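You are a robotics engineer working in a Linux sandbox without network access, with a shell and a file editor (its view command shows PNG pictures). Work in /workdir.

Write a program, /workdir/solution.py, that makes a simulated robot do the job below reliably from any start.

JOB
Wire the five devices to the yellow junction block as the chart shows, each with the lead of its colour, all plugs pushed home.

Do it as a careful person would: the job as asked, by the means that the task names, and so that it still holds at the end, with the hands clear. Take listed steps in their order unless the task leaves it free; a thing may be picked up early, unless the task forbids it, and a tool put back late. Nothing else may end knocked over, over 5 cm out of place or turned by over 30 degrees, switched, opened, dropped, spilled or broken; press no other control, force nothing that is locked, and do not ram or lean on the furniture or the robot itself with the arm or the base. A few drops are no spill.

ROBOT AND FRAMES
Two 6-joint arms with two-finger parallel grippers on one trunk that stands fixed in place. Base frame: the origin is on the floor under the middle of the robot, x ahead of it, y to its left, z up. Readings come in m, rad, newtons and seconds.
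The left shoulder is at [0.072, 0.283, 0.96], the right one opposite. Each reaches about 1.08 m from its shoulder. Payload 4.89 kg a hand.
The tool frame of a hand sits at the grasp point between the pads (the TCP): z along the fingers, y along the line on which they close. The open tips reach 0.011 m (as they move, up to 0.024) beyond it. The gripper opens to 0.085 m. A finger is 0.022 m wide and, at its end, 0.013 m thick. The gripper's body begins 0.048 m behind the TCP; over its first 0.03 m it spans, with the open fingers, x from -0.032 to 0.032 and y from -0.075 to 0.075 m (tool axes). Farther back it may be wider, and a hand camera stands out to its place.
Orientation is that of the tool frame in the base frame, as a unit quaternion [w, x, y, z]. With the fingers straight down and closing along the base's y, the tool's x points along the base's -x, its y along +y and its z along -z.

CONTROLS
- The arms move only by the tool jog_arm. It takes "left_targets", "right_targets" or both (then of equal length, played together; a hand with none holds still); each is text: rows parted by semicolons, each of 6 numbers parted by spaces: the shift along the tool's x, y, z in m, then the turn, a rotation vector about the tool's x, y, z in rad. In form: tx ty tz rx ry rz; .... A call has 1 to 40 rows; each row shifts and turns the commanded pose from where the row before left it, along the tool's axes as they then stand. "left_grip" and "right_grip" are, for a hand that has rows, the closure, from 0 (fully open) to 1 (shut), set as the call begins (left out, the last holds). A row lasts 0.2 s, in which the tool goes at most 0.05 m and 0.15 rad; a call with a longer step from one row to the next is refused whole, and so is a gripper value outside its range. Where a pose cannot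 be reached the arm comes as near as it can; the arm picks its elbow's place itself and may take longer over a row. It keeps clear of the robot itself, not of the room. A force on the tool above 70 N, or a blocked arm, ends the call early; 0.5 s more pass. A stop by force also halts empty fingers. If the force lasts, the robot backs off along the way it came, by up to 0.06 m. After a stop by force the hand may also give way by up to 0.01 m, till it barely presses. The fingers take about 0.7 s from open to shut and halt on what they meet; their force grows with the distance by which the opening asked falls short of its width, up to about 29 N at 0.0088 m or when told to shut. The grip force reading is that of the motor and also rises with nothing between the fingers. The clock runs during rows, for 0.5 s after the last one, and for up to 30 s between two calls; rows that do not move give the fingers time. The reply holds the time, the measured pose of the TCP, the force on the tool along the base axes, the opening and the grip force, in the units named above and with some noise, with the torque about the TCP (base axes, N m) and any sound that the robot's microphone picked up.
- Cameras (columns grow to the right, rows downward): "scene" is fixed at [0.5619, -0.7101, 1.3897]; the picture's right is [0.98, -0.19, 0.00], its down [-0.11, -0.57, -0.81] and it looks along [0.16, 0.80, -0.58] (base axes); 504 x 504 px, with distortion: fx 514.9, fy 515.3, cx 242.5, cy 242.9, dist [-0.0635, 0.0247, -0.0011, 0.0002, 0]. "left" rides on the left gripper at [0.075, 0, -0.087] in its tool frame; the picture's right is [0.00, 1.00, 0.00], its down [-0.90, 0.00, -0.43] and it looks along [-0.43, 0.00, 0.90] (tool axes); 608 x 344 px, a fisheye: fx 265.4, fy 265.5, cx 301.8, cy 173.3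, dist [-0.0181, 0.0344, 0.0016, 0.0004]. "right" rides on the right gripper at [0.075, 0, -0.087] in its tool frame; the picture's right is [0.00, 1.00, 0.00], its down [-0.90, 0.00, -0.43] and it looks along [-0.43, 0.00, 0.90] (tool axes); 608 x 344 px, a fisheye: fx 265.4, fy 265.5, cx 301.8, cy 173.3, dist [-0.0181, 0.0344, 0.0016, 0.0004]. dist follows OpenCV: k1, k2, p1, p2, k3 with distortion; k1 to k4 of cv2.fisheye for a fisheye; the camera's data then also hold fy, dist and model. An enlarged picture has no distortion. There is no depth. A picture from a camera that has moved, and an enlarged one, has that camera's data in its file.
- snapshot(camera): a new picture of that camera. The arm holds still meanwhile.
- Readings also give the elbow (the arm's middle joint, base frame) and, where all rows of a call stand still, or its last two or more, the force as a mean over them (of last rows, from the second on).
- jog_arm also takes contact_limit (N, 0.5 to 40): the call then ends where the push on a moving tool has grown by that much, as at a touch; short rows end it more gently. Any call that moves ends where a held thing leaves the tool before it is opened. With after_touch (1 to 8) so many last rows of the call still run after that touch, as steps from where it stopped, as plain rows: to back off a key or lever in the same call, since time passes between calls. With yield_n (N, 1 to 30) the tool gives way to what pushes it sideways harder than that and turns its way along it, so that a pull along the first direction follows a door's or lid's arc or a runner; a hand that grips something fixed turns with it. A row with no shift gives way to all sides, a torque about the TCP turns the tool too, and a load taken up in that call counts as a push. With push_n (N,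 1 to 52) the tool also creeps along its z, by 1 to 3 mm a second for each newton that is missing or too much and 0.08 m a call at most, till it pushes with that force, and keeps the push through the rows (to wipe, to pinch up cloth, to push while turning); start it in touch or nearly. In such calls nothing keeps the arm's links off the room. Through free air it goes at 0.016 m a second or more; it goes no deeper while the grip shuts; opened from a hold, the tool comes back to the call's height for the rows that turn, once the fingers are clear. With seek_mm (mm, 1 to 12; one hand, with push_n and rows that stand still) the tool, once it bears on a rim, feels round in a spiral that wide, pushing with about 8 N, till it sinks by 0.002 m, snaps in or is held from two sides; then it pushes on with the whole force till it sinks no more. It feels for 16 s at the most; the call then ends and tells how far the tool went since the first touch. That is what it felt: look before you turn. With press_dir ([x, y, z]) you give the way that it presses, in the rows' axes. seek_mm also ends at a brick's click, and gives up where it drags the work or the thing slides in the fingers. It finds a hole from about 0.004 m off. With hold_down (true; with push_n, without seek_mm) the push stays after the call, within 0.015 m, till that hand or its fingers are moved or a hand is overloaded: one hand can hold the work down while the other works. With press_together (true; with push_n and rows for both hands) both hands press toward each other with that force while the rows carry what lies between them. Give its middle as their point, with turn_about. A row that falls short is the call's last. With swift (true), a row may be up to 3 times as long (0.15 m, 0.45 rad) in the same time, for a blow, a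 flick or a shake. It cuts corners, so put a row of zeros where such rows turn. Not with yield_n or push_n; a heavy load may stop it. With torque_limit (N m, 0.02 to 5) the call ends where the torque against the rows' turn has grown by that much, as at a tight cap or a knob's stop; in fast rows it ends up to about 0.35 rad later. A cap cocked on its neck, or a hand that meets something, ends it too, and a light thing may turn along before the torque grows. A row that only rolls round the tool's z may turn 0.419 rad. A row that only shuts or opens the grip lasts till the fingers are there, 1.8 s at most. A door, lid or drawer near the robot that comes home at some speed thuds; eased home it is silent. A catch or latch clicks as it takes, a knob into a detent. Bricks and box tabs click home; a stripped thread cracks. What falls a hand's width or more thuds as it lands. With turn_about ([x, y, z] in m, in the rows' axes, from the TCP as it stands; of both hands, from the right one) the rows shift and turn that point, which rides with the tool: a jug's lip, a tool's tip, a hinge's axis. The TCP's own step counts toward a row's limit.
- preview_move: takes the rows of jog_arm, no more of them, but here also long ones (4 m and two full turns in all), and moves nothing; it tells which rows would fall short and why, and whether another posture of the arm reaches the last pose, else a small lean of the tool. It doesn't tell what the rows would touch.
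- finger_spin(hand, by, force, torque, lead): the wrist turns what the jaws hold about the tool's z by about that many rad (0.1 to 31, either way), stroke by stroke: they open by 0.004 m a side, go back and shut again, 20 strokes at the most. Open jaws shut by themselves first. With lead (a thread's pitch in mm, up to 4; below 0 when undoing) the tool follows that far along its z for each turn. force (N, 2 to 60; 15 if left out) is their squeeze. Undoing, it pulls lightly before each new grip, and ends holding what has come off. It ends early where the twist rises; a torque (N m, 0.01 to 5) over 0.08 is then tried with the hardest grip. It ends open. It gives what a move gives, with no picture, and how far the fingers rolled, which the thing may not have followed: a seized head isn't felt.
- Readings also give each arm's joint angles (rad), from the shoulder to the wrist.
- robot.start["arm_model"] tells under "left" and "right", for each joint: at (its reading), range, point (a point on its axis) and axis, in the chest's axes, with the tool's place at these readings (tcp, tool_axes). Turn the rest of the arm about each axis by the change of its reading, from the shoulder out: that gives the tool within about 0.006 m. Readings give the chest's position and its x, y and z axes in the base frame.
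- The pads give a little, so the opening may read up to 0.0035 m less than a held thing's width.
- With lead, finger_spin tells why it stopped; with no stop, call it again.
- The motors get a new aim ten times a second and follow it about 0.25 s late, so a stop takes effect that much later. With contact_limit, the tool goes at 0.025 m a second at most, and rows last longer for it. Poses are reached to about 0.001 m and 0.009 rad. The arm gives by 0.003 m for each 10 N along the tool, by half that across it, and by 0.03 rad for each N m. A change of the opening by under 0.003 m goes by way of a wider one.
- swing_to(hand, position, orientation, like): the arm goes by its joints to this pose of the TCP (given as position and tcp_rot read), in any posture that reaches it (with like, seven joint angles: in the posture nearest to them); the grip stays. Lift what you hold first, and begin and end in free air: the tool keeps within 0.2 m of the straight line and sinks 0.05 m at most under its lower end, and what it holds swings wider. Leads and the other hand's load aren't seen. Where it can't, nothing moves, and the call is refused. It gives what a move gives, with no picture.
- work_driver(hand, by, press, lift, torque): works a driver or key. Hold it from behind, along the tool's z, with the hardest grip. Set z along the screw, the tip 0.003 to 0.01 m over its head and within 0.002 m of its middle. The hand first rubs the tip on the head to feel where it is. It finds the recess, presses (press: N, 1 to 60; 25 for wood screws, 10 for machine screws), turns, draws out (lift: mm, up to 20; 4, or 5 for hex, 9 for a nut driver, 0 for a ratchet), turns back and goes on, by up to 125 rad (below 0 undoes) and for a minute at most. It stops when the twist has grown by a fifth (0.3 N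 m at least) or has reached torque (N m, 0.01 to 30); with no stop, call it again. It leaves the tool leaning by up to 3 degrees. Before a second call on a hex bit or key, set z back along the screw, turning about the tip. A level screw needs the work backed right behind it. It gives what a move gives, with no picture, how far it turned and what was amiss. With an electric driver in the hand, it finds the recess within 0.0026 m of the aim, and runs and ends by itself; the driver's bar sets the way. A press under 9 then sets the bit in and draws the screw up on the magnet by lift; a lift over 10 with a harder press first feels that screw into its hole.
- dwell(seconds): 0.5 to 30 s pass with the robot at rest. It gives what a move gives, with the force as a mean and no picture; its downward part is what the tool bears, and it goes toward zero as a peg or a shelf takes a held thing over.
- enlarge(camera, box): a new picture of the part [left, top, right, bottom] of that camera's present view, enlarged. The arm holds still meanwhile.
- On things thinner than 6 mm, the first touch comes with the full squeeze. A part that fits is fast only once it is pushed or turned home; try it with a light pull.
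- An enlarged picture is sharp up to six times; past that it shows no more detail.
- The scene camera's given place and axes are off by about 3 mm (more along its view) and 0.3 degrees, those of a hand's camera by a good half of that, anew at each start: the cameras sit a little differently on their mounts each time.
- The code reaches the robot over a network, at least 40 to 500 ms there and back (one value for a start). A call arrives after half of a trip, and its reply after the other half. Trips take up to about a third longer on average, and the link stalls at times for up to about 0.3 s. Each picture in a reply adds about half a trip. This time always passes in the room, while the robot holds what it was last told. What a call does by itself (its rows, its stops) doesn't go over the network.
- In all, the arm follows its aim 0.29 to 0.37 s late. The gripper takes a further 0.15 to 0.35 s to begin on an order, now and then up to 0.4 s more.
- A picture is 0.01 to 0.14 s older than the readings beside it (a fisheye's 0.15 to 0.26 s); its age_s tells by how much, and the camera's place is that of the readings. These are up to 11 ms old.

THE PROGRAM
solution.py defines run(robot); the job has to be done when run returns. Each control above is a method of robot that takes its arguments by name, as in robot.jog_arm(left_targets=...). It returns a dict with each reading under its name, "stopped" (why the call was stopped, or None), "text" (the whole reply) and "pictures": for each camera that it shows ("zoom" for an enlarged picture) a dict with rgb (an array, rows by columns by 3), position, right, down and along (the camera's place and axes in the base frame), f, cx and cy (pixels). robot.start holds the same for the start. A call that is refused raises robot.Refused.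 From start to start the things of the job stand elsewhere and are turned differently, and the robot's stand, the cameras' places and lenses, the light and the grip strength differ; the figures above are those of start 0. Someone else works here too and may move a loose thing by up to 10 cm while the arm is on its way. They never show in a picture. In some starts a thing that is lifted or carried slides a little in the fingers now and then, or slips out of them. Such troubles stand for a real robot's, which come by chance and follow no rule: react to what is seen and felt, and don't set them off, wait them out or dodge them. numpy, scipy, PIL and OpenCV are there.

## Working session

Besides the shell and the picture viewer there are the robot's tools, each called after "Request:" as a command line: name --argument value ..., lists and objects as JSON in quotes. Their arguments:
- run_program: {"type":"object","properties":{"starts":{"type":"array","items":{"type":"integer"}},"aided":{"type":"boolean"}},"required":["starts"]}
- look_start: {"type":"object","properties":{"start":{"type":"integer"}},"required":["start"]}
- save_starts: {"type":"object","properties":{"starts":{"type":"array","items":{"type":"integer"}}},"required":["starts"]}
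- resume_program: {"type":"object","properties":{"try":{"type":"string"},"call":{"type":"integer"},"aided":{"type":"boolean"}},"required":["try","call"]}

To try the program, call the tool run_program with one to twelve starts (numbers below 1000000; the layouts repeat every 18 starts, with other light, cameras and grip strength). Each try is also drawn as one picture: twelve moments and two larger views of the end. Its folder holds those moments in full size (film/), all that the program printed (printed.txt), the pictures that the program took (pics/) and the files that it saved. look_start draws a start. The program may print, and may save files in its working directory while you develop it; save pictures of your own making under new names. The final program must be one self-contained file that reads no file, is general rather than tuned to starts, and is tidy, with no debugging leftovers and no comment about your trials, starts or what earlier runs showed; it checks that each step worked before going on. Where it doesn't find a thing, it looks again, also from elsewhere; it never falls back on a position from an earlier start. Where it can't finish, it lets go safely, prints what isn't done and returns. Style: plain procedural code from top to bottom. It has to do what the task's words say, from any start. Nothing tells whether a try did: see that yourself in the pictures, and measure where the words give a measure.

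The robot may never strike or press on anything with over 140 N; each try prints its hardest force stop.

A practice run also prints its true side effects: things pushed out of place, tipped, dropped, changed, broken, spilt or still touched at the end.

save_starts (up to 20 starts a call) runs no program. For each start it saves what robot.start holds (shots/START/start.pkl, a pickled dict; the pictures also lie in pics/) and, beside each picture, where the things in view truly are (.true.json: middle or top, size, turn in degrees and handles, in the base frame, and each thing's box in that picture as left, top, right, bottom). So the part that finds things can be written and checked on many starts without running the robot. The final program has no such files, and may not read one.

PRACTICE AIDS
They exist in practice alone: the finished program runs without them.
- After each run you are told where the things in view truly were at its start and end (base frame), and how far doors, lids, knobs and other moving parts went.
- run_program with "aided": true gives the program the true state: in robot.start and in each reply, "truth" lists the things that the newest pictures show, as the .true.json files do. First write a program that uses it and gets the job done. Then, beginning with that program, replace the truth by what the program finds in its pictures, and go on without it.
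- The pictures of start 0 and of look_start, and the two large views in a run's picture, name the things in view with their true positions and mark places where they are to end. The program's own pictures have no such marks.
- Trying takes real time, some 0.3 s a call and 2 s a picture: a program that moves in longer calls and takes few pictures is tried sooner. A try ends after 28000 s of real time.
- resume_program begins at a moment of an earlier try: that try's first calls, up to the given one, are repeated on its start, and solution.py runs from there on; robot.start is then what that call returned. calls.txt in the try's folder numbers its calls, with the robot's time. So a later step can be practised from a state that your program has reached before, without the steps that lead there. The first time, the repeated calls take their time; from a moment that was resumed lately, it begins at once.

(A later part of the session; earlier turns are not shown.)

Request:
run_program --starts '[18,19,20,21,22,23,24,25,27,31,32,33]' --aided true

```text
start 18: the program ran to its end; ended at 31 s after 22 calls; force stops 0; side effects: none; picture: runs/007_start18/film.png
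truly, at the start (base frame, m): green lead middle [0.589, 0.283, 0.743]; green plug middle [0.698, 0.318, 0.746], turned -95.0 degrees; green plug middle [0.69, 0.228, 0.746], turned -95.0 degrees; red lead middle [0.625, 0.125, 0.743]; red plug middle [0.721, 0.181, 0.746], turned -82.0 degrees; red plug middle [0.737, 0.101, 0.746], turned -82.0 degrees; white lead middle [0.679, 0.032, 0.743]; white plug middle [0.792, 0.046, 0.746], turned -107.0 degrees; white plug middle [0.768, -0.041, 0.746], turned -105.0 degrees; blue lead middle [0.653, -0.147, 0.745]; blue plug middle [0.745, -0.09, 0.746], turned -85.0 degrees; blue plug middle [0.77, -0.176, 0.746], turned -84.0 degrees; yellow lead middle [0.647, -0.153, 0.743]; yellow plug middle [0.769, -0.133, 0.746], turned -103.0 degrees; yellow plug middle [0.728, -0.223, 0.746], turned -100.0 degrees
truly, at the end (base frame, m): green lead middle [0.589, 0.283, 0.743]; green plug middle [0.698, 0.318, 0.746], turned -95.0 degrees; green plug middle [0.69, 0.228, 0.746], turned -95.0 degrees; red lead middle [0.625, 0.125, 0.743]; red plug middle [0.721, 0.181, 0.746], turned -82.0 degrees; red plug middle [0.737, 0.101, 0.746], turned -82.0 degrees; white lead middle [0.679, 0.032, 0.743]; white plug middle [0.792, 0.046, 0.746], turned -107.0 degrees; white plug middle [0.768, -0.041, 0.746], turned -105.0 degrees; blue lead middle [0.653, -0.147, 0.745]; blue plug middle [0.745, -0.09, 0.746], turned -85.0 degrees; blue plug middle [0.77, -0.176, 0.746], turned -84.0 degrees; yellow lead middle [0.647, -0.153, 0.743]; yellow plug middle [0.769, -0.133, 0.746], turned -103.0 degrees; yellow plug middle [0.728, -0.223, 0.746], turned -100.0 degrees; wiring chart middle [1.131, 0.185, 0.908], turned -87.0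 degrees
block [ 0.873  -0.0349  0.7872] [np.float64(0.0018857982355667032), np.float64(0.0018857982355667794)]
 t=11.8 pos [0.763  0.1882 0.9084] err [0.  3.1 1.2] rerr [-2.  0. -6.] F [-0.26, 0.7, 0.16] M [-0.01, 0.03, 0.01] w 0.0854 0.0  
 t=15.2 pos [ 0.7654 -0.0342  0.9078] err [2.4 0.7 0.6] rerr [ 0.  0. -6.] F [0.02, -0.88, -0.01] M [-0.01, 0.0, -0.03] w 0.0854 0.0  
 t=25.7 pos [ 0.7616 -0.2555  0.9086] err [-1.4 -0.6  1.4] rerr [4. 2. 2.] F [-0.27, -0.25, -0.16] M [-0.03, 0.02, 0.0] w 0.0851 0.0  
 t=29.1 pos [ 0.7615 -0.0355  0.9076] err [-1.5 -0.6  0.4] rerr [0. 2. 4.] F [-0.06, 0.8, 0.21] M [-0.01, -0.04, -0.02] w 0.0851 0.0

start 19: the program ran to its end; ended at 22 s after 22 calls; force stops 0; side effects: none; picture: runs/007_start19/film.png
truly, at the start (base frame, m): green lead middle [0.639, 0.27, 0.743]; green plug middle [0.753, 0.27, 0.746], turned -113.0 degrees; green plug middle [0.718, 0.188, 0.746], turned -114.0 degrees; red lead middle [0.679, 0.221, 0.744]; red plug middle [0.793, 0.205, 0.746], turned -121.0 degrees; red plug middle [0.745, 0.128, 0.746], turned -121.0 degrees; white lead middle [0.735, 0.055, 0.743]; white plug middle [0.842, 0.095, 0.746], turned -92.0 degrees; white plug middle [0.838, 0.005, 0.746], turned -92.0 degrees; blue lead middle [0.636, -0.015, 0.743]; blue plug middle [0.723, 0.058, 0.747], turned -72.0 degrees; blue plug middle [0.75, -0.028, 0.746], turned -73.0 degrees; yellow lead middle [0.715, -0.26, 0.743]; yellow plug middle [0.781, -0.166, 0.746], turned -58.0 degrees; yellow plug middle [0.829, -0.242, 0.746], turned -58.0 degrees
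truly, at the end (base frame, m): green lead middle [0.639, 0.27, 0.743]; green plug middle [0.753, 0.27, 0.746], turned -113.0 degrees; green plug middle [0.718, 0.188, 0.746], turned -114.0 degrees; red lead middle [0.679, 0.221, 0.744]; red plug middle [0.793, 0.205, 0.746], turned -121.0 degrees; red plug middle [0.745, 0.128, 0.746], turned -121.0 degrees; white lead middle [0.735, 0.055, 0.743]; white plug middle [0.842, 0.095, 0.746], turned -92.0 degrees; white plug middle [0.838, 0.005, 0.746], turned -92.0 degrees; blue lead middle [0.636, -0.015, 0.743]; blue plug middle [0.723, 0.058, 0.747], turned -72.0 degrees; blue plug middle [0.75, -0.028, 0.746], turned -73.0 degrees; yellow lead middle [0.715, -0.26, 0.743]; yellow plug middle [0.781, -0.166, 0.746], turned -58.0 degrees; yellow plug middle [0.829, -0.242, 0.746], turned -58.0 degrees; wiring chart middle [1.199, 0.22, 0.908], turned -92.0 degrees
block [0.9272 0.0162 0.7795] [np.float64(0.00023153613861576978), np.float64(0.00023153613861540432)]
 t=8.4 pos [0.816  0.2378 0.9006] err [-1.2  1.6  1.1] rerr [-2.  0. -4.] F [-0.4, 0.44, 0.04] M [-0.01, 0.0, 0.01] w 0.085 0.1  
 t=11.1 pos [0.8172 0.0164 0.8992] err [-0.   0.2 -0.3] rerr [-2. -2. -4.] F [-0.24, -0.56, 0.0] M [0.05, 0.02, 0.0] w 0.085 0.1  
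 t=18.8 pos [ 0.8164 -0.2012  0.9006] err [-0.8  2.6  1.1] rerr [2. 2. 2.] F [0.02, -0.43, 0.11] M [0.03, -0.02, -0.01] w 0.0852 0.0  
 t=21.4 pos [0.8169 0.018  0.8998] err [-0.3  1.8  0.3] rerr [2. 2. 2.] F [0.03, 0.37, 0.43] M [0.01, 0.02, 0.01] w 0.0852 0.0

start 20: the program ran to its end; ended at 20 s after 22 calls; force stops 0; side effects: none; picture: runs/007_start20/film.png
truly, at the start (base frame, m): green lead middle [0.65, 0.1, 0.743]; green plug middle [0.76, 0.13, 0.746], turned -98.0 degrees; green plug middle [0.748, 0.041, 0.746], turned -98.0 degrees; red lead middle [0.623, -0.078, 0.743]; red plug middle [0.718, -0.014, 0.746], turned -79.0 degrees; red plug middle [0.735, -0.103, 0.746], turned -79.0 degrees; white lead middle [0.691, -0.196, 0.743]; white plug middle [0.796, -0.152, 0.746], turned -91.0 degrees; white plug middle [0.796, -0.242, 0.746], turned -90.0 degrees; blue lead middle [0.646, -0.237, 0.744]; blue plug middle [0.757, -0.203, 0.746], turned -93.0 degrees; blue plug middle [0.745, -0.291, 0.746], turned -96.0 degrees; yellow lead middle [0.573, -0.321, 0.743]; yellow plug middle [0.67, -0.259, 0.747], turned -77.0 degrees; yellow plug middle [0.684, -0.348, 0.746], turned -82.0 degrees
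truly, at the end (base frame, m): green lead middle [0.65, 0.1, 0.743]; green plug middle [0.76, 0.13, 0.746], turned -98.0 degrees; green plug middle [0.748, 0.041, 0.746], turned -98.0 degrees; red lead middle [0.623, -0.078, 0.743]; red plug middle [0.718, -0.014, 0.746], turned -79.0 degrees; red plug middle [0.735, -0.103, 0.746], turned -79.0 degrees; white lead middle [0.691, -0.196, 0.743]; white plug middle [0.796, -0.152, 0.746], turned -91.0 degrees; white plug middle [0.796, -0.242, 0.746], turned -90.0 degrees; blue lead middle [0.646, -0.237, 0.744]; blue plug middle [0.757, -0.203, 0.746], turned -93.0 degrees; blue plug middle [0.745, -0.291, 0.746], turned -96.0 degrees; yellow lead middle [0.573, -0.321, 0.743]; yellow plug middle [0.67, -0.259, 0.747], turned -77.0 degrees; yellow plug middle [0.684, -0.348, 0.746], turned -82.0 degrees; wiring chart middle [1.131, 0.053, 0.908], turned -86.0 degrees
block [ 0.8742 -0.1389  0.7842] [np.float64(0.0035984270693677116), np.float64(0.0035984270693675026)]
 t=8.0 pos [0.764  0.081  0.9043] err [-0.2 -0.1  0.1] rerr [-4.  0. -4.] F [-0.09, 0.53, -0.08] M [0.03, 0.02, -0.03] w 0.0854 0.2  
 t=10.5 pos [ 0.7641 -0.1375  0.9044] err [-0.1  1.4  0.2] rerr [-4.  0. -4.] F [-0.47, -0.49, 0.52] M [0.01, 0.01, 0.02] w 0.0854 0.1  
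 t=17.9 pos [ 0.764  -0.3588  0.905 ] err [-0.2  0.1  0.8] rerr [-4. -4.  0.] F [-0.25, -0.42, -0.01] M [-0.04, 0.01, 0.02] w 0.0853 0.0  
 t=20.3 pos [ 0.7659 -0.1401  0.9043] err [ 1.7 -1.2  0.1] rerr [-4. -4.  0.] F [0.09, 0.7, 0.47] M [0.04, -0.02, -0.02] w 0.0853 0.1

start 21: the program ran to its end; ended at 24 s after 22 calls; force stops 0; side effects: none; picture: runs/007_start21/film.png
truly, at the start (base frame, m): green lead middle [0.636, 0.048, 0.743]; green plug middle [0.722, 0.126, 0.746], turned -71.0 degrees; green plug middle [0.746, 0.042, 0.746], turned -68.0 degrees; red lead middle [0.686, 0.045, 0.744]; red plug middle [0.795, 0.084, 0.746], turned -95.0 degrees; red plug middle [0.786, -0.006, 0.746], turned -90.0 degrees; white lead middle [0.656, -0.165, 0.743]; white plug middle [0.704, -0.074, 0.746], turned -59.0 degrees; white plug middle [0.776, -0.134, 0.746], turned -56.0 degrees; blue lead middle [0.654, -0.195, 0.745]; blue plug middle [0.768, -0.193, 0.747], turned -110.0 degrees; blue plug middle [0.734, -0.275, 0.746], turned -113.0 degrees; yellow lead middle [0.649, -0.405, 0.743]; yellow plug middle [0.756, -0.363, 0.746], turned -92.0 degrees; yellow plug middle [0.753, -0.453, 0.746], turned -92.0 degrees
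truly, at the end (base frame, m): green lead middle [0.636, 0.048, 0.743]; green plug middle [0.722, 0.126, 0.746], turned -71.0 degrees; green plug middle [0.746, 0.042, 0.746], turned -68.0 degrees; red lead middle [0.686, 0.045, 0.744]; red plug middle [0.795, 0.084, 0.746], turned -95.0 degrees; red plug middle [0.786, -0.006, 0.746], turned -90.0 degrees; white lead middle [0.656, -0.165, 0.743]; white plug middle [0.704, -0.074, 0.746], turned -59.0 degrees; white plug middle [0.776, -0.134, 0.746], turned -56.0 degrees; blue lead middle [0.654, -0.195, 0.745]; blue plug middle [0.768, -0.193, 0.747], turned -110.0 degrees; blue plug middle [0.734, -0.275, 0.746], turned -113.0 degrees; yellow lead middle [0.649, -0.405, 0.743]; yellow plug middle [0.756, -0.363, 0.746], turned -92.0 degrees; yellow plug middle [0.753, -0.453, 0.746], turned -92.0 degrees; wiring chart middle [1.15, -0.023, 0.908], turned -88.0 degrees
block [ 0.8709 -0.138   0.7884] [np.float64(0.002099618137244015), np.float64(0.002099618137243687)]
 t=9.6 pos [0.76   0.0811 0.9076] err [-0.9 -0.9 -0.8] rerr [-2.  0.  2.] F [-0.4, 0.44, -0.08] M [-0.03, 0.0, 0.0] w 0.0851 0.1  
 t=12.3 pos [ 0.7596 -0.138   0.9068] err [-1.3  0.  -1.6] rerr [2. 0. 2.] F [-0.37, -0.62, 0.42] M [0.0, -0.01, -0.02] w 0.0851 0.0  
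 t=21.0 pos [ 0.7604 -0.3582  0.9073] err [-0.5 -0.2 -1.1] rerr [ 0. -2.  4.] F [-0.1, -0.25, 0.11] M [0.0, -0.01, 0.03] w 0.0851 0.1  
 t=23.7 pos [ 0.7613 -0.1368  0.9085] err [0.4 1.2 0.1] rerr [ 0. -2.  4.] F [-0.04, 0.57, 0.34] M [-0.03, 0.0, 0.01] w 0.0851 0.0

start 22: the program ran to its end; ended at 28 s after 22 calls; force stops 0; side effects: none; picture: runs/007_start22/film.png
truly, at the start (base frame, m): green lead middle [0.679, 0.199, 0.743]; green plug middle [0.764, 0.275, 0.746], turned -71.0 degrees; green plug middle [0.793, 0.189, 0.746], turned -71.0 degrees; red lead middle [0.593, -0.067, 0.743]; red plug middle [0.683, 0.005, 0.746], turned -75.0 degrees; red plug middle [0.706, -0.082, 0.746], turned -75.0 degrees; white lead middle [0.671, -0.222, 0.743]; white plug middle [0.76, -0.152, 0.746], turned -79.0 degrees; white plug middle [0.784, -0.239, 0.746], turned -73.0 degrees; blue lead middle [0.644, -0.242, 0.744]; blue plug middle [0.747, -0.207, 0.746], turned -95.0 degrees; blue plug middle [0.752, -0.285, 0.746], turned -93.0 degrees; yellow lead middle [0.619, -0.411, 0.743]; yellow plug middle [0.711, -0.343, 0.746], turned -77.0 degrees; yellow plug middle [0.732, -0.43, 0.746], turned -77.0 degrees
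truly, at the end (base frame, m): green lead middle [0.679, 0.199, 0.743]; green plug middle [0.764, 0.275, 0.746], turned -71.0 degrees; green plug middle [0.793, 0.189, 0.746], turned -71.0 degrees; red lead middle [0.593, -0.067, 0.743]; red plug middle [0.683, 0.005, 0.746], turned -75.0 degrees; red plug middle [0.706, -0.082, 0.746], turned -75.0 degrees; white lead middle [0.671, -0.222, 0.743]; white plug middle [0.76, -0.152, 0.746], turned -79.0 degrees; white plug middle [0.784, -0.239, 0.746], turned -73.0 degrees; blue lead middle [0.644, -0.242, 0.744]; blue plug middle [0.747, -0.207, 0.746], turned -95.0 degrees; blue plug middle [0.752, -0.285, 0.746], turned -93.0 degrees; yellow lead middle [0.619, -0.411, 0.743]; yellow plug middle [0.711, -0.343, 0.746], turned -77.0 degrees; yellow plug middle [0.732, -0.43, 0.746], turned -77.0 degrees; wiring chart middle [1.125, 0.011, 0.908], turned -91.0 degrees
block [ 0.8724 -0.1379  0.7871] [np.float64(4.6315666613434645e-05), np.float64(4.631566661347043e-05)]
 t=10.9 pos [0.7616 0.0835 0.9081] err [-0.8  1.4  1. ] rerr [-2.  2. -4.] F [-0.27, 0.23, -0.06] M [0.0, 0.03, 0.0] w 0.0853 0.0  
 t=13.9 pos [ 0.7636 -0.1385  0.9067] err [ 1.2 -0.6 -0.4] rerr [-2.  2. -4.] F [-0.31, -0.16, 0.81] M [0.01, 0.04, 0.03] w 0.0853 0.1  
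 t=23.6 pos [ 0.7632 -0.3558  0.9104] err [0.8 2.1 3.3] rerr [ 4. -4.  4.] F [-0.21, -0.58, -0.06] M [0.05, 0.01, -0.04] w 0.085 0.0  
 t=26.7 pos [ 0.7614 -0.1367  0.9088] err [-1.   1.2  1.7] rerr [ 4. -4.  4.] F [0.09, 0.95, 0.39] M [0.0, 0.02, 0.0] w 0.085 0.0

start 23: the program ran to its end; ended at 26 s after 22 calls; force stops 0; side effects: none; picture: runs/007_start23/film.png
truly, at the start (base frame, m): green lead middle [0.721, 0.282, 0.743]; green plug middle [0.814, 0.348, 0.746], turned -78.0 degrees; green plug middle [0.833, 0.26, 0.746], turned -78.0 degrees; red lead middle [0.725, 0.119, 0.743]; red plug middle [0.809, 0.197, 0.746], turned -70.0 degrees; red plug middle [0.839, 0.112, 0.746], turned -70.0 degrees; white lead middle [0.708, 0.002, 0.743]; white plug middle [0.818, 0.036, 0.746], turned -96.0 degrees; white plug middle [0.808, -0.054, 0.746], turned -96.0 degrees; blue lead middle [0.675, -0.175, 0.743]; blue plug middle [0.762, -0.101, 0.746], turned -73.0 degrees; blue plug middle [0.788, -0.187, 0.746], turned -73.0 degrees; yellow lead middle [0.732, -0.263, 0.743]; yellow plug middle [0.842, -0.232, 0.746], turned -97.0 degrees; yellow plug middle [0.83, -0.321, 0.746], turned -97.0 degrees
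truly, at the end (base frame, m): green lead middle [0.721, 0.282, 0.743]; green plug middle [0.814, 0.348, 0.746], turned -78.0 degrees; green plug middle [0.833, 0.26, 0.746], turned -78.0 degrees; red lead middle [0.725, 0.119, 0.743]; red plug middle [0.809, 0.197, 0.746], turned -70.0 degrees; red plug middle [0.839, 0.112, 0.746], turned -70.0 degrees; white lead middle [0.708, 0.002, 0.743]; white plug middle [0.818, 0.036, 0.746], turned -96.0 degrees; white plug middle [0.808, -0.054, 0.746], turned -96.0 degrees; blue lead middle [0.675, -0.175, 0.743]; blue plug middle [0.762, -0.101, 0.746], turned -73.0 degrees; blue plug middle [0.788, -0.187, 0.746], turned -73.0 degrees; yellow lead middle [0.732, -0.263, 0.743]; yellow plug middle [0.842, -0.232, 0.746], turned -97.0 degrees; yellow plug middle [0.83, -0.321, 0.746], turned -97.0 degrees; wiring chart middle [1.199, 0.117, 0.908], turned -90.0 degrees
block [ 0.9277 -0.0349  0.7823] [np.float64(0.001367286143672469), np.float64(0.0013672861436723274)]
 t=9.8 pos [0.8164 0.1858 0.9018] err [-1.3  0.7 -0.5] rerr [ 0.  0. -2.] F [-0.27, 0.55, -0.21] M [0.02, 0.0, 0.01] w 0.085 0.1  
 t=12.8 pos [ 0.8152 -0.0353  0.9027] err [-2.5 -0.4  0.4] rerr [ 2. -2. -2.] F [-0.08, -0.6, 0.27] M [-0.01, -0.01, 0.01] w 0.085 0.0  
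 t=21.9 pos [ 0.8182 -0.2549  0.9028] err [0.5 0.  0.5] rerr [-2. -2.  2.] F [-0.39, -0.66, -0.01] M [-0.03, -0.02, 0.03] w 0.0849 0.1  
 t=24.9 pos [ 0.8184 -0.0323  0.9025] err [0.7 2.6 0.2] rerr [-2. -2.  2.] F [0.39, 0.47, 0.01] M [0.02, 0.0, -0.03] w 0.0849 0.2

start 24: the program ran to its end; ended at 25 s after 22 calls; force stops 0; side effects: none; picture: runs/007_start24/film.png
truly, at the start (base frame, m): green lead middle [0.619, 0.242, 0.742]; green plug middle [0.731, 0.267, 0.746], turned -100.0 degrees; green plug middle [0.714, 0.179, 0.747], turned -100.0 degrees; red lead middle [0.702, 0.17, 0.743]; red plug middle [0.802, 0.226, 0.746], turned -84.0 degrees; red plug middle [0.812, 0.137, 0.746], turned -84.0 degrees; white lead middle [0.688, 0.041, 0.743]; white plug middle [0.79, 0.095, 0.746], turned -85.0 degrees; white plug middle [0.797, 0.005, 0.746], turned -85.0 degrees; blue lead middle [0.716, -0.09, 0.743]; blue plug middle [0.825, -0.055, 0.746], turned -95.0 degrees; blue plug middle [0.817, -0.144, 0.746], turned -95.0 degrees; yellow lead middle [0.704, -0.276, 0.743]; yellow plug middle [0.801, -0.216, 0.746], turned -81.0 degrees; yellow plug middle [0.814, -0.305, 0.746], turned -81.0 degrees
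truly, at the end (base frame, m): green lead middle [0.619, 0.242, 0.742]; green plug middle [0.731, 0.267, 0.746], turned -100.0 degrees; green plug middle [0.714, 0.179, 0.747], turned -100.0 degrees; red lead middle [0.702, 0.17, 0.743]; red plug middle [0.802, 0.226, 0.746], turned -84.0 degrees; red plug middle [0.812, 0.137, 0.746], turned -84.0 degrees; white lead middle [0.688, 0.041, 0.743]; white plug middle [0.79, 0.095, 0.746], turned -85.0 degrees; white plug middle [0.797, 0.005, 0.746], turned -85.0 degrees; blue lead middle [0.716, -0.09, 0.743]; blue plug middle [0.825, -0.055, 0.746], turned -95.0 degrees; blue plug middle [0.817, -0.144, 0.746], turned -95.0 degrees; yellow lead middle [0.704, -0.276, 0.743]; yellow plug middle [0.801, -0.216, 0.746], turned -81.0 degrees; yellow plug middle [0.814, -0.305, 0.746], turned -81.0 degrees; wiring chart middle [1.181, 0.223, 0.908], turned -92.0 degrees
block [0.9187 0.0129 0.7888] [np.float64(0.000554180663029898), np.float64(0.000554180663029584)]
 t=9.4 pos [0.812  0.234  0.9094] err [3.3 1.1 0.6] rerr [0. 0. 0.] F [-0.16, 0.57, 0.3] M [0.0, -0.02, 0.0] w 0.0852 0.0  
 t=12.3 pos [0.8112 0.0131 0.9079] err [ 2.5  0.2 -0.9] rerr [0. 0. 0.] F [-0.14, -0.71, 0.43] M [0.02, 0.01, 0.02] w 0.0852 0.0  
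 t=21.0 pos [ 0.8081 -0.2097  0.9098] err [-0.6 -2.6  1. ] rerr [0. 0. 0.] F [-0.28, -0.48, 0.25] M [-0.01, -0.03, 0.01] w 0.0852 0.0  
 t=23.9 pos [0.8105 0.0156 0.9095] err [1.8 2.7 0.7] rerr [0. 0. 2.] F [0.07, 0.51, 0.16] M [0.0, -0.01, 0.01] w 0.0852 0.1

start 25: the program ran to its end; ended at 21 s after 22 calls; force stops 0; side effects: none; picture: runs/007_start25/film.png
truly, at the start (base frame, m): green lead middle [0.737, 0.306, 0.743]; green plug middle [0.844, 0.346, 0.746], turned -92.0 degrees; green plug middle [0.841, 0.256, 0.746], turned -92.0 degrees; red lead middle [0.681, 0.165, 0.743]; red plug middle [0.795, 0.157, 0.746], turned -117.0 degrees; red plug middle [0.754, 0.077, 0.746], turned -117.0 degrees; white lead middle [0.724, 0.012, 0.743]; white plug middle [0.826, 0.067, 0.746], turned -87.0 degrees; white plug middle [0.831, -0.023, 0.746], turned -87.0 degrees; blue lead middle [0.671, -0.085, 0.743]; blue plug middle [0.786, -0.083, 0.746], turned -113.0 degrees; blue plug middle [0.751, -0.167, 0.746], turned -113.0 degrees; yellow lead middle [0.673, -0.28, 0.743]; yellow plug middle [0.783, -0.246, 0.746], turned -96.0 degrees; yellow plug middle [0.773, -0.336, 0.746], turned -96.0 degrees
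truly, at the end (base frame, m): green lead middle [0.737, 0.306, 0.743]; green plug middle [0.844, 0.346, 0.746], turned -92.0 degrees; green plug middle [0.841, 0.256, 0.746], turned -92.0 degrees; red lead middle [0.681, 0.165, 0.743]; red plug middle [0.795, 0.157, 0.746], turned -117.0 degrees; red plug middle [0.754, 0.077, 0.746], turned -117.0 degrees; white lead middle [0.724, 0.012, 0.743]; white plug middle [0.826, 0.067, 0.746], turned -87.0 degrees; white plug middle [0.831, -0.023, 0.746], turned -87.0 degrees; blue lead middle [0.671, -0.085, 0.743]; blue plug middle [0.786, -0.083, 0.746], turned -113.0 degrees; blue plug middle [0.751, -0.167, 0.746], turned -113.0 degrees; yellow lead middle [0.673, -0.28, 0.743]; yellow plug middle [0.783, -0.246, 0.746], turned -96.0 degrees; yellow plug middle [0.773, -0.336, 0.746], turned -96.0 degrees; wiring chart middle [1.173, 0.196, 0.908], turned -86.0 degrees
block [ 0.9209 -0.0374  0.7852] [np.float64(0.00043178010182795746), np.float64(0.00043178010182794727)]
 t=8.0 pos [0.8124 0.1836 0.905 ] err [ 1.5  1.  -0.2] rerr [-4.  0. -2.] F [-0.14, 0.48, 0.11] M [-0.02, 0.04, 0.03] w 0.0853 0.0  
 t=10.5 pos [ 0.8104 -0.0376  0.9043] err [-0.5 -0.2 -0.9] rerr [-4. -2. -2.] F [0.01, -0.46, 0.19] M [-0.04, 0.0, -0.01] w 0.0853 0.1  
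 t=17.9 pos [ 0.8103 -0.256   0.9055] err [-0.6  1.4  0.3] rerr [0. 2. 0.] F [-0.08, -0.53, -0.16] M [0.01, 0.0, 0.01] w 0.0851 0.1  
 t=20.4 pos [ 0.811  -0.0357  0.906 ] err [0.1 1.7 0.8] rerr [0. 2. 0.] F [0.01, 0.65, -0.09] M [0.0, -0.05, -0.04] w 0.0851 0.0

start 27: the program ran to its end; ended at 20 s after 22 calls; force stops 0; side effects: none; picture: runs/007_start27/film.png
truly, at the start (base frame, m): green lead middle [0.677, 0.249, 0.743]; green plug middle [0.765, 0.322, 0.746], turned -74.0 degrees; green plug middle [0.79, 0.235, 0.746], turned -74.0 degrees; red lead middle [0.663, 0.035, 0.744]; red plug middle [0.785, 0.034, 0.746], turned -109.0 degrees; red plug middle [0.729, -0.057, 0.747], turned -120.0 degrees; white lead middle [0.671, -0.058, 0.743]; white plug middle [0.777, -0.013, 0.746], turned -89.0 degrees; white plug middle [0.776, -0.103, 0.746], turned -90.0 degrees; blue lead middle [0.644, -0.186, 0.743]; blue plug middle [0.754, -0.155, 0.746], turned -98.0 degrees; blue plug middle [0.742, -0.245, 0.746], turned -98.0 degrees; yellow lead middle [0.634, -0.332, 0.743]; yellow plug middle [0.746, -0.311, 0.746], turned -103.0 degrees; yellow plug middle [0.727, -0.399, 0.746], turned -102.0 degrees
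truly, at the end (base frame, m): green lead middle [0.677, 0.249, 0.743]; green plug middle [0.765, 0.322, 0.746], turned -74.0 degrees; green plug middle [0.79, 0.235, 0.746], turned -74.0 degrees; red lead middle [0.663, 0.035, 0.744]; red plug middle [0.785, 0.034, 0.746], turned -109.0 degrees; red plug middle [0.729, -0.057, 0.747], turned -120.0 degrees; white lead middle [0.671, -0.058, 0.743]; white plug middle [0.777, -0.013, 0.746], turned -89.0 degrees; white plug middle [0.776, -0.103, 0.746], turned -90.0 degrees; blue lead middle [0.644, -0.186, 0.743]; blue plug middle [0.754, -0.155, 0.746], turned -98.0 degrees; blue plug middle [0.742, -0.245, 0.746], turned -98.0 degrees; yellow lead middle [0.634, -0.332, 0.743]; yellow plug middle [0.746, -0.311, 0.746], turned -103.0 degrees; yellow plug middle [0.727, -0.399, 0.746], turned -102.0 degrees; wiring chart middle [1.137, 0.093, 0.908], turned -93.0 degrees
block [ 0.874  -0.0853  0.7875] [np.float64(0.0008978824876951862), np.float64(0.0008978824876951917)]
 t=7.8 pos [0.7655 0.1364 0.9061] err [ 1.5  1.7 -1.4] rerr [ 0.  4. -4.] F [-0.46, 0.64, -0.13] M [0.01, -0.03, 0.01] w 0.0852 0.1  
 t=10.2 pos [ 0.7637 -0.0863  0.9058] err [-0.3 -1.  -1.7] rerr [ 0.  4. -4.] F [-0.09, -0.83, -0.08] M [0.0, 0.01, 0.04] w 0.0852 0.0  
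 t=17.4 pos [ 0.7627 -0.3063  0.9071] err [-1.3 -1.  -0.4] rerr [-2.  0.  2.] F [0.01, -0.83, 0.57] M [0.01, -0.01, 0.01] w 0.0853 0.0  
 t=19.8 pos [ 0.7616 -0.086   0.9066] err [-2.4 -0.7 -0.9] rerr [-2.  0.  2.] F [-0.07, 0.49, 0.13] M [-0.03, -0.02, -0.01] w 0.0853 0.0

start 31: the program ran to its end; ended at 26 s after 22 calls; force stops 0; side effects: none; picture: runs/007_start31/film.png
truly, at the start (base frame, m): green lead middle [0.642, 0.29, 0.743]; green plug middle [0.742, 0.347, 0.746], turned -83.0 degrees; green plug middle [0.752, 0.257, 0.746], turned -83.0 degrees; red lead middle [0.596, 0.039, 0.743]; red plug middle [0.684, 0.111, 0.746], turned -74.0 degrees; red plug middle [0.709, 0.025, 0.746], turned -74.0 degrees; white lead middle [0.674, 0.047, 0.744]; white plug middle [0.79, 0.042, 0.746], turned -118.0 degrees; white plug middle [0.747, -0.038, 0.746], turned -118.0 degrees; blue lead middle [0.632, -0.141, 0.743]; blue plug middle [0.737, -0.097, 0.746], turned -91.0 degrees; blue plug middle [0.736, -0.187, 0.746], turned -91.0 degrees; yellow lead middle [0.655, -0.281, 0.743]; yellow plug middle [0.765, -0.251, 0.746], turned -98.0 degrees; yellow plug middle [0.753, -0.34, 0.746], turned -98.0 degrees
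truly, at the end (base frame, m): green lead middle [0.642, 0.29, 0.743]; green plug middle [0.742, 0.347, 0.746], turned -83.0 degrees; green plug middle [0.752, 0.257, 0.746], turned -83.0 degrees; red lead middle [0.596, 0.039, 0.743]; red plug middle [0.684, 0.111, 0.746], turned -74.0 degrees; red plug middle [0.709, 0.025, 0.746], turned -74.0 degrees; white lead middle [0.674, 0.047, 0.744]; white plug middle [0.79, 0.042, 0.746], turned -118.0 degrees; white plug middle [0.747, -0.038, 0.746], turned -118.0 degrees; blue lead middle [0.632, -0.141, 0.743]; blue plug middle [0.737, -0.097, 0.746], turned -91.0 degrees; blue plug middle [0.736, -0.187, 0.746], turned -91.0 degrees; yellow lead middle [0.655, -0.281, 0.743]; yellow plug middle [0.765, -0.251, 0.746], turned -98.0 degrees; yellow plug middle [0.753, -0.34, 0.746], turned -98.0 degrees; wiring chart middle [1.133, 0.13, 0.908], turned -90.0 degrees
block [ 0.8732 -0.0343  0.7881] [np.float64(0.00039050758477507066), np.float64(0.0003905075847750343)]
 t=10.0 pos [0.764  0.1862 0.9077] err [ 0.8  0.5 -0.4] rerr [-4.  2.  0.] F [0.01, 0.47, 0.23] M [-0.01, -0.02, -0.02] w 0.0852 0.1  
 t=12.9 pos [ 0.7638 -0.0343  0.9067] err [ 0.6  0.  -1.4] rerr [-4.  2.  0.] F [0.18, -0.27, 0.12] M [0.0, -0.02, 0.03] w 0.0852 0.0  
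 t=22.0 pos [ 0.7643 -0.2546  0.9072] err [ 1.1 -0.3 -0.9] rerr [ 0.  0. -2.] F [-0.13, -0.55, 0.02] M [-0.02, 0.0, -0.02] w 0.0853 0.0  
 t=24.9 pos [ 0.7623 -0.0343  0.9074] err [-0.9  0.  -0.7] rerr [ 0. -2. -2.] F [0.3, 0.77, 0.42] M [-0.01, -0.03, 0.0] w 0.0853 0.0

start 32: the program ran to its end; ended at 28 s after 22 calls; force stops 0; side effects: none; picture: runs/007_start32/film.png
truly, at the start (base frame, m): green lead middle [0.745, 0.282, 0.743]; green plug middle [0.86, 0.279, 0.746], turned -114.0 degrees; green plug middle [0.823, 0.197, 0.746], turned -114.0 degrees; red lead middle [0.723, 0.095, 0.743]; red plug middle [0.833, 0.062, 0.746], turned -130.0 degrees; red plug middle [0.775, -0.007, 0.746], turned -130.0 degrees; white lead middle [0.696, -0.119, 0.743]; white plug middle [0.798, -0.068, 0.746], turned -86.0 degrees; white plug middle [0.804, -0.157, 0.746], turned -86.0 degrees; blue lead middle [0.693, -0.22, 0.743]; blue plug middle [0.806, -0.206, 0.746], turned -106.0 degrees; blue plug middle [0.781, -0.293, 0.746], turned -106.0 degrees; yellow lead middle [0.7, -0.398, 0.743]; yellow plug middle [0.811, -0.372, 0.746], turned -100.0 degrees; yellow plug middle [0.796, -0.461, 0.746], turned -100.0 degrees
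truly, at the end (base frame, m): green lead middle [0.745, 0.282, 0.743]; green plug middle [0.86, 0.279, 0.746], turned -114.0 degrees; green plug middle [0.823, 0.197, 0.746], turned -114.0 degrees; red lead middle [0.723, 0.095, 0.743]; red plug middle [0.833, 0.062, 0.746], turned -130.0 degrees; red plug middle [0.775, -0.007, 0.746], turned -130.0 degrees; white lead middle [0.696, -0.119, 0.743]; white plug middle [0.798, -0.068, 0.746], turned -86.0 degrees; white plug middle [0.804, -0.157, 0.746], turned -86.0 degrees; blue lead middle [0.693, -0.22, 0.743]; blue plug middle [0.806, -0.206, 0.746], turned -106.0 degrees; blue plug middle [0.781, -0.293, 0.746], turned -106.0 degrees; yellow lead middle [0.7, -0.398, 0.743]; yellow plug middle [0.811, -0.372, 0.746], turned -100.0 degrees; yellow plug middle [0.796, -0.461, 0.746], turned -100.0 degrees; wiring chart middle [1.197, -0.01, 0.908], turned -93.0 degrees
block [ 0.9136 -0.1345  0.7941] [np.float64(8.779686085174247e-05), np.float64(8.779686085161793e-05)]
 t=10.7 pos [0.801  0.084  0.9118] err [-2.6 -1.5 -2.3] rerr [2. 2. 0.] F [-0.48, 0.81, -0.29] M [0.0, 0.0, 0.01] w 0.0852 0.1  
 t=13.4 pos [ 0.8005 -0.0961  0.9104] err [-3.1 38.4 -3.7] rerr [ 0. -2.  0.] F [0.2, -0.3, -0.8] M [-0.01, -0.02, 0.01] w 0.0852 0.0  
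 t=23.5 pos [ 0.8031 -0.3555  0.914 ] err [-0.5 -1.  -0.1] rerr [ 2. -2.  4.] F [-0.58, -0.21, -0.06] M [0.0, 0.04, -0.02] w 0.0851 0.0  
 t=26.6 pos [ 0.8033 -0.1362  0.9133] err [-0.3 -1.7 -0.8] rerr [ 0. -2.  4.] F [0.15, 0.42, 0.03] M [0.02, 0.01, 0.01] w 0.0851 0.0

start 33: the program ran to its end; ended at 27 s after 22 calls; force stops 0; side effects: none; picture: runs/007_start33/film.png
truly, at the start (base frame, m): green lead middle [0.621, 0.239, 0.742]; green plug middle [0.723, 0.29, 0.746], turned -87.0 degrees; green plug middle [0.728, 0.2, 0.747], turned -86.0 degrees; red lead middle [0.743, 0.185, 0.743]; red plug middle [0.847, 0.232, 0.746], turned -89.0 degrees; red plug middle [0.848, 0.142, 0.746], turned -89.0 degrees; white lead middle [0.737, 0.061, 0.743]; white plug middle [0.845, 0.101, 0.746], turned -94.0 degrees; white plug middle [0.839, 0.011, 0.746], turned -94.0 degrees; blue lead middle [0.693, -0.066, 0.743]; blue plug middle [0.759, 0.026, 0.747], turned -73.0 degrees; blue plug middle [0.786, -0.06, 0.746], turned -73.0 degrees; yellow lead middle [0.604, -0.115, 0.739]; yellow plug middle [0.715, -0.089, 0.747], turned -100.0 degrees; yellow plug middle [0.699, -0.178, 0.746], turned -100.0 degrees
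truly, at the end (base frame, m): green lead middle [0.621, 0.239, 0.742]; green plug middle [0.723, 0.29, 0.746], turned -87.0 degrees; green plug middle [0.728, 0.2, 0.747], turned -86.0 degrees; red lead middle [0.743, 0.185, 0.743]; red plug middle [0.847, 0.232, 0.746], turned -89.0 degrees; red plug middle [0.848, 0.142, 0.746], turned -89.0 degrees; white lead middle [0.737, 0.061, 0.743]; white plug middle [0.845, 0.101, 0.746], turned -94.0 degrees; white plug middle [0.839, 0.011, 0.746], turned -94.0 degrees; blue lead middle [0.693, -0.066, 0.743]; blue plug middle [0.759, 0.026, 0.747], turned -73.0 degrees; blue plug middle [0.786, -0.06, 0.746], turned -73.0 degrees; yellow lead middle [0.604, -0.115, 0.739]; yellow plug middle [0.715, -0.089, 0.747], turned -100.0 degrees; yellow plug middle [0.699, -0.178, 0.746], turned -100.0 degrees; wiring chart middle [1.2, 0.121, 0.908], turned -90.0 degrees
block [0.922  0.0166 0.7853] [np.float64(0.0012183054585493823), np.float64(0.001218305458549586)]
 t=10.2 pos [0.8118 0.2353 0.9038] err [-0.2 -1.3 -1.5] rerr [-2. -2. -2.] F [-0.08, 0.36, -0.04] M [0.01, 0.0, -0.01] w 0.0851 0.2  
 t=13.3 pos [0.8139 0.0148 0.9051] err [ 1.9 -1.8 -0.2] rerr [-2. -2. -2.] F [-0.12, -0.14, 0.43] M [-0.02, 0.01, -0.02] w 0.0851 0.2  
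 t=22.5 pos [ 0.812  -0.2031  0.9049] err [ 0.   0.3 -0.4] rerr [ 2. -2.  2.] F [-0.23, 0.03, 0.01] M [0.04, 0.02, 0.01] w 0.0854 0.0  
 t=25.5 pos [0.8105 0.0178 0.9047] err [-1.5  1.2 -0.6] rerr [0. 2. 0.] F [-0.32, 0.52, -0.06] M [0.03, -0.03, -0.05] w 0.0854 0.1
```

```bash
cd /workdir; ls runs; grep -h block runs/*/printed.txt
```

```text
002_start1
003_start0
004_start0
005_start0
006_start0
007_start18
007_start19
007_start20
007_start21
007_start22
007_start23
007_start24
007_start25
007_start27
007_start31
007_start32
007_start33
block [ 0.873  -0.0349  0.7872] [np.float64(0.0018857982355667032), np.float64(0.0018857982355667794)]
block [0.9272 0.0162 0.7795] [np.float64(0.00023153613861576978), np.float64(0.00023153613861540432)]
block [ 0.8742 -0.1389  0.7842] [np.float64(0.0035984270693677116), np.float64(0.0035984270693675026)]
block [ 0.8709 -0.138   0.7884] [np.float64(0.002099618137244015), np.float64(0.002099618137243687)]
block [ 0.8724 -0.1379  0.7871] [np.float64(4.6315666613434645e-05), np.float64(4.631566661347043e-05)]
block [ 0.9277 -0.0349  0.7823] [np.float64(0.001367286143672469), np.float64(0.0013672861436723274)]
block [0.9187 0.0129 0.7888] [np.float64(0.000554180663029898), np.float64(0.000554180663029584)]
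block [ 0.9209 -0.0374  0.7852] [np.float64(0.00043178010182795746), np.float64(0.00043178010182794727)]
block [ 0.874  -0.0853  0.7875] [np.float64(0.0008978824876951862), np.float64(0.0008978824876951917)]
block [ 0.8732 -0.0343  0.7881] [np.float64(0.00039050758477507066), np.float64(0.0003905075847750343)]
block [ 0.9136 -0.1345  0.7941] [np.float64(8.779686085174247e-05), np.float64(8.779686085161793e-05)]
block [0.922  0.0166 0.7853] [np.float64(0.0012183054585493823), np.float64(0.001218305458549586)]
```

```bash
cd /workdir; ls runs/007_start32/pics/*.png | xargs -n1 basename | tr '\n' ' '; python3 -c "
import pickle,numpy as np,cv2
rows=[]
for s in (19,32,33,21):
    log=pickle.load(open(f'runs/007_start{s}/log.pkl','rb'))
    pics=[p['rgb'] for l in log for p in l['pictures'].values()]
    print([p.shape for p in pics])
    f=lambda p: cv2.copyMakeBorder(p,0,344-p.shape[0],0,0,0)[::-1,::-1,::-1]
    rows.append(np.hstack([f(pics[i]) for i in (2,4,6)]))
cv2.imwrite('pics/a.png',np.vstack(rows))
" | tail -1
```

```text
000_left.png 000_right.png 000_scene.png 002_left.png 003_right.png 006_left.png 007_zoom.png 008_zoom.png 009_zoom.png 011_left.png 014_left.png 017_right.png 018_zoom.png 019_zoom.png 020_zoom.png 022_right.png 025_right.png 026_zoom.png [(344, 608, 3), (344, 608, 3), (344, 608, 3), (608, 608, 3), (608, 608, 3), (608, 608, 3), (344, 608, 3), (344, 608, 3), (344, 608, 3), (608, 608, 3), (608, 608, 3), (608, 608, 3), (344, 608, 3), (344, 608, 3), (504, 504, 3)]Traceback (most recent call last):
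  File "<string>", line 9, in <module>
    rows.append(np.hstack([f(pics[i]) for i in (2,4,6)]))
                           ~^^^^^^^^^
  File "<string>", line 8, in <lambda>
    f=lambda p: cv2.copyMakeBorder(p,0,344-p.shape[0],0,0,0)[::-1,::-1,::-1]
                ~~~~~~~~~~~~~~~~~~^^^^^^^^^^^^^^^^^^^^^^^^^^
cv2.error: OpenCV(4.12.0) /io/opencv/modules/core/src/copy.cpp:1160: error: (-215:Assertion failed) top >= 0 && bottom >= 0 && left >= 0 && right >= 0 && _src.dims() <= 2 in function 'copyMakeBorder'
```

View /workdir/pics/a.png

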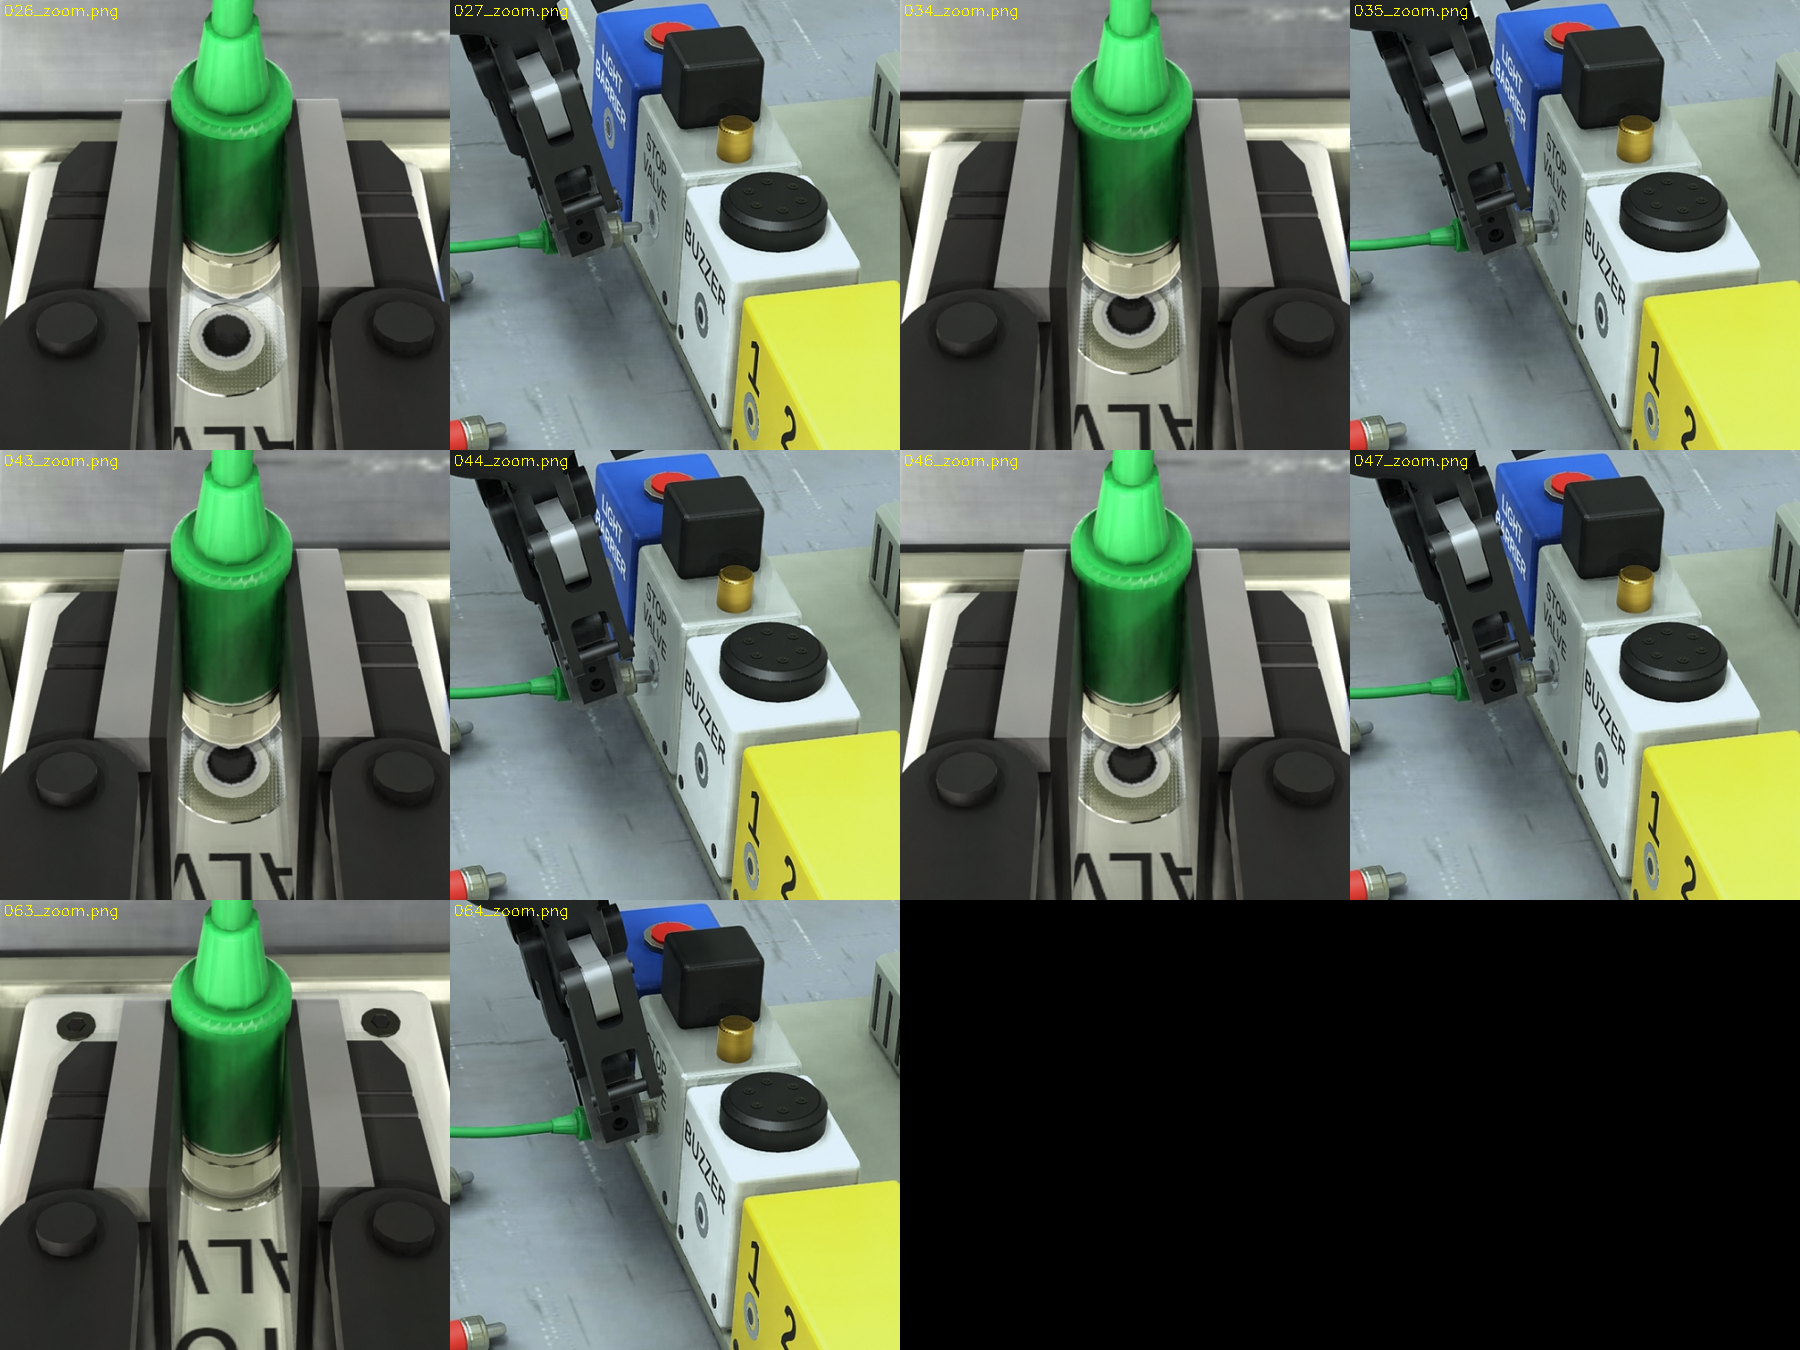

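```bash
cd /workdir; python3 -c "
import pickle,numpy as np,cv2
rows=[]
for s in (19,32,33):
    log=pickle.load(open(f'runs/007_start{s}/log.pkl','rb'))
    pics=[p['rgb'] for l in log for p in l['pictures'].values()]
    f=lambda p: (p if p.shape[0]==344 else p[132:476])[::-1,::-1,::-1]
    rows.append(np.hstack([f(pics[i]) for i in (2,4,6)]))
cv2.imwrite('pics/a.png',np.vstack(rows))
"
```

```text
(no output)
```

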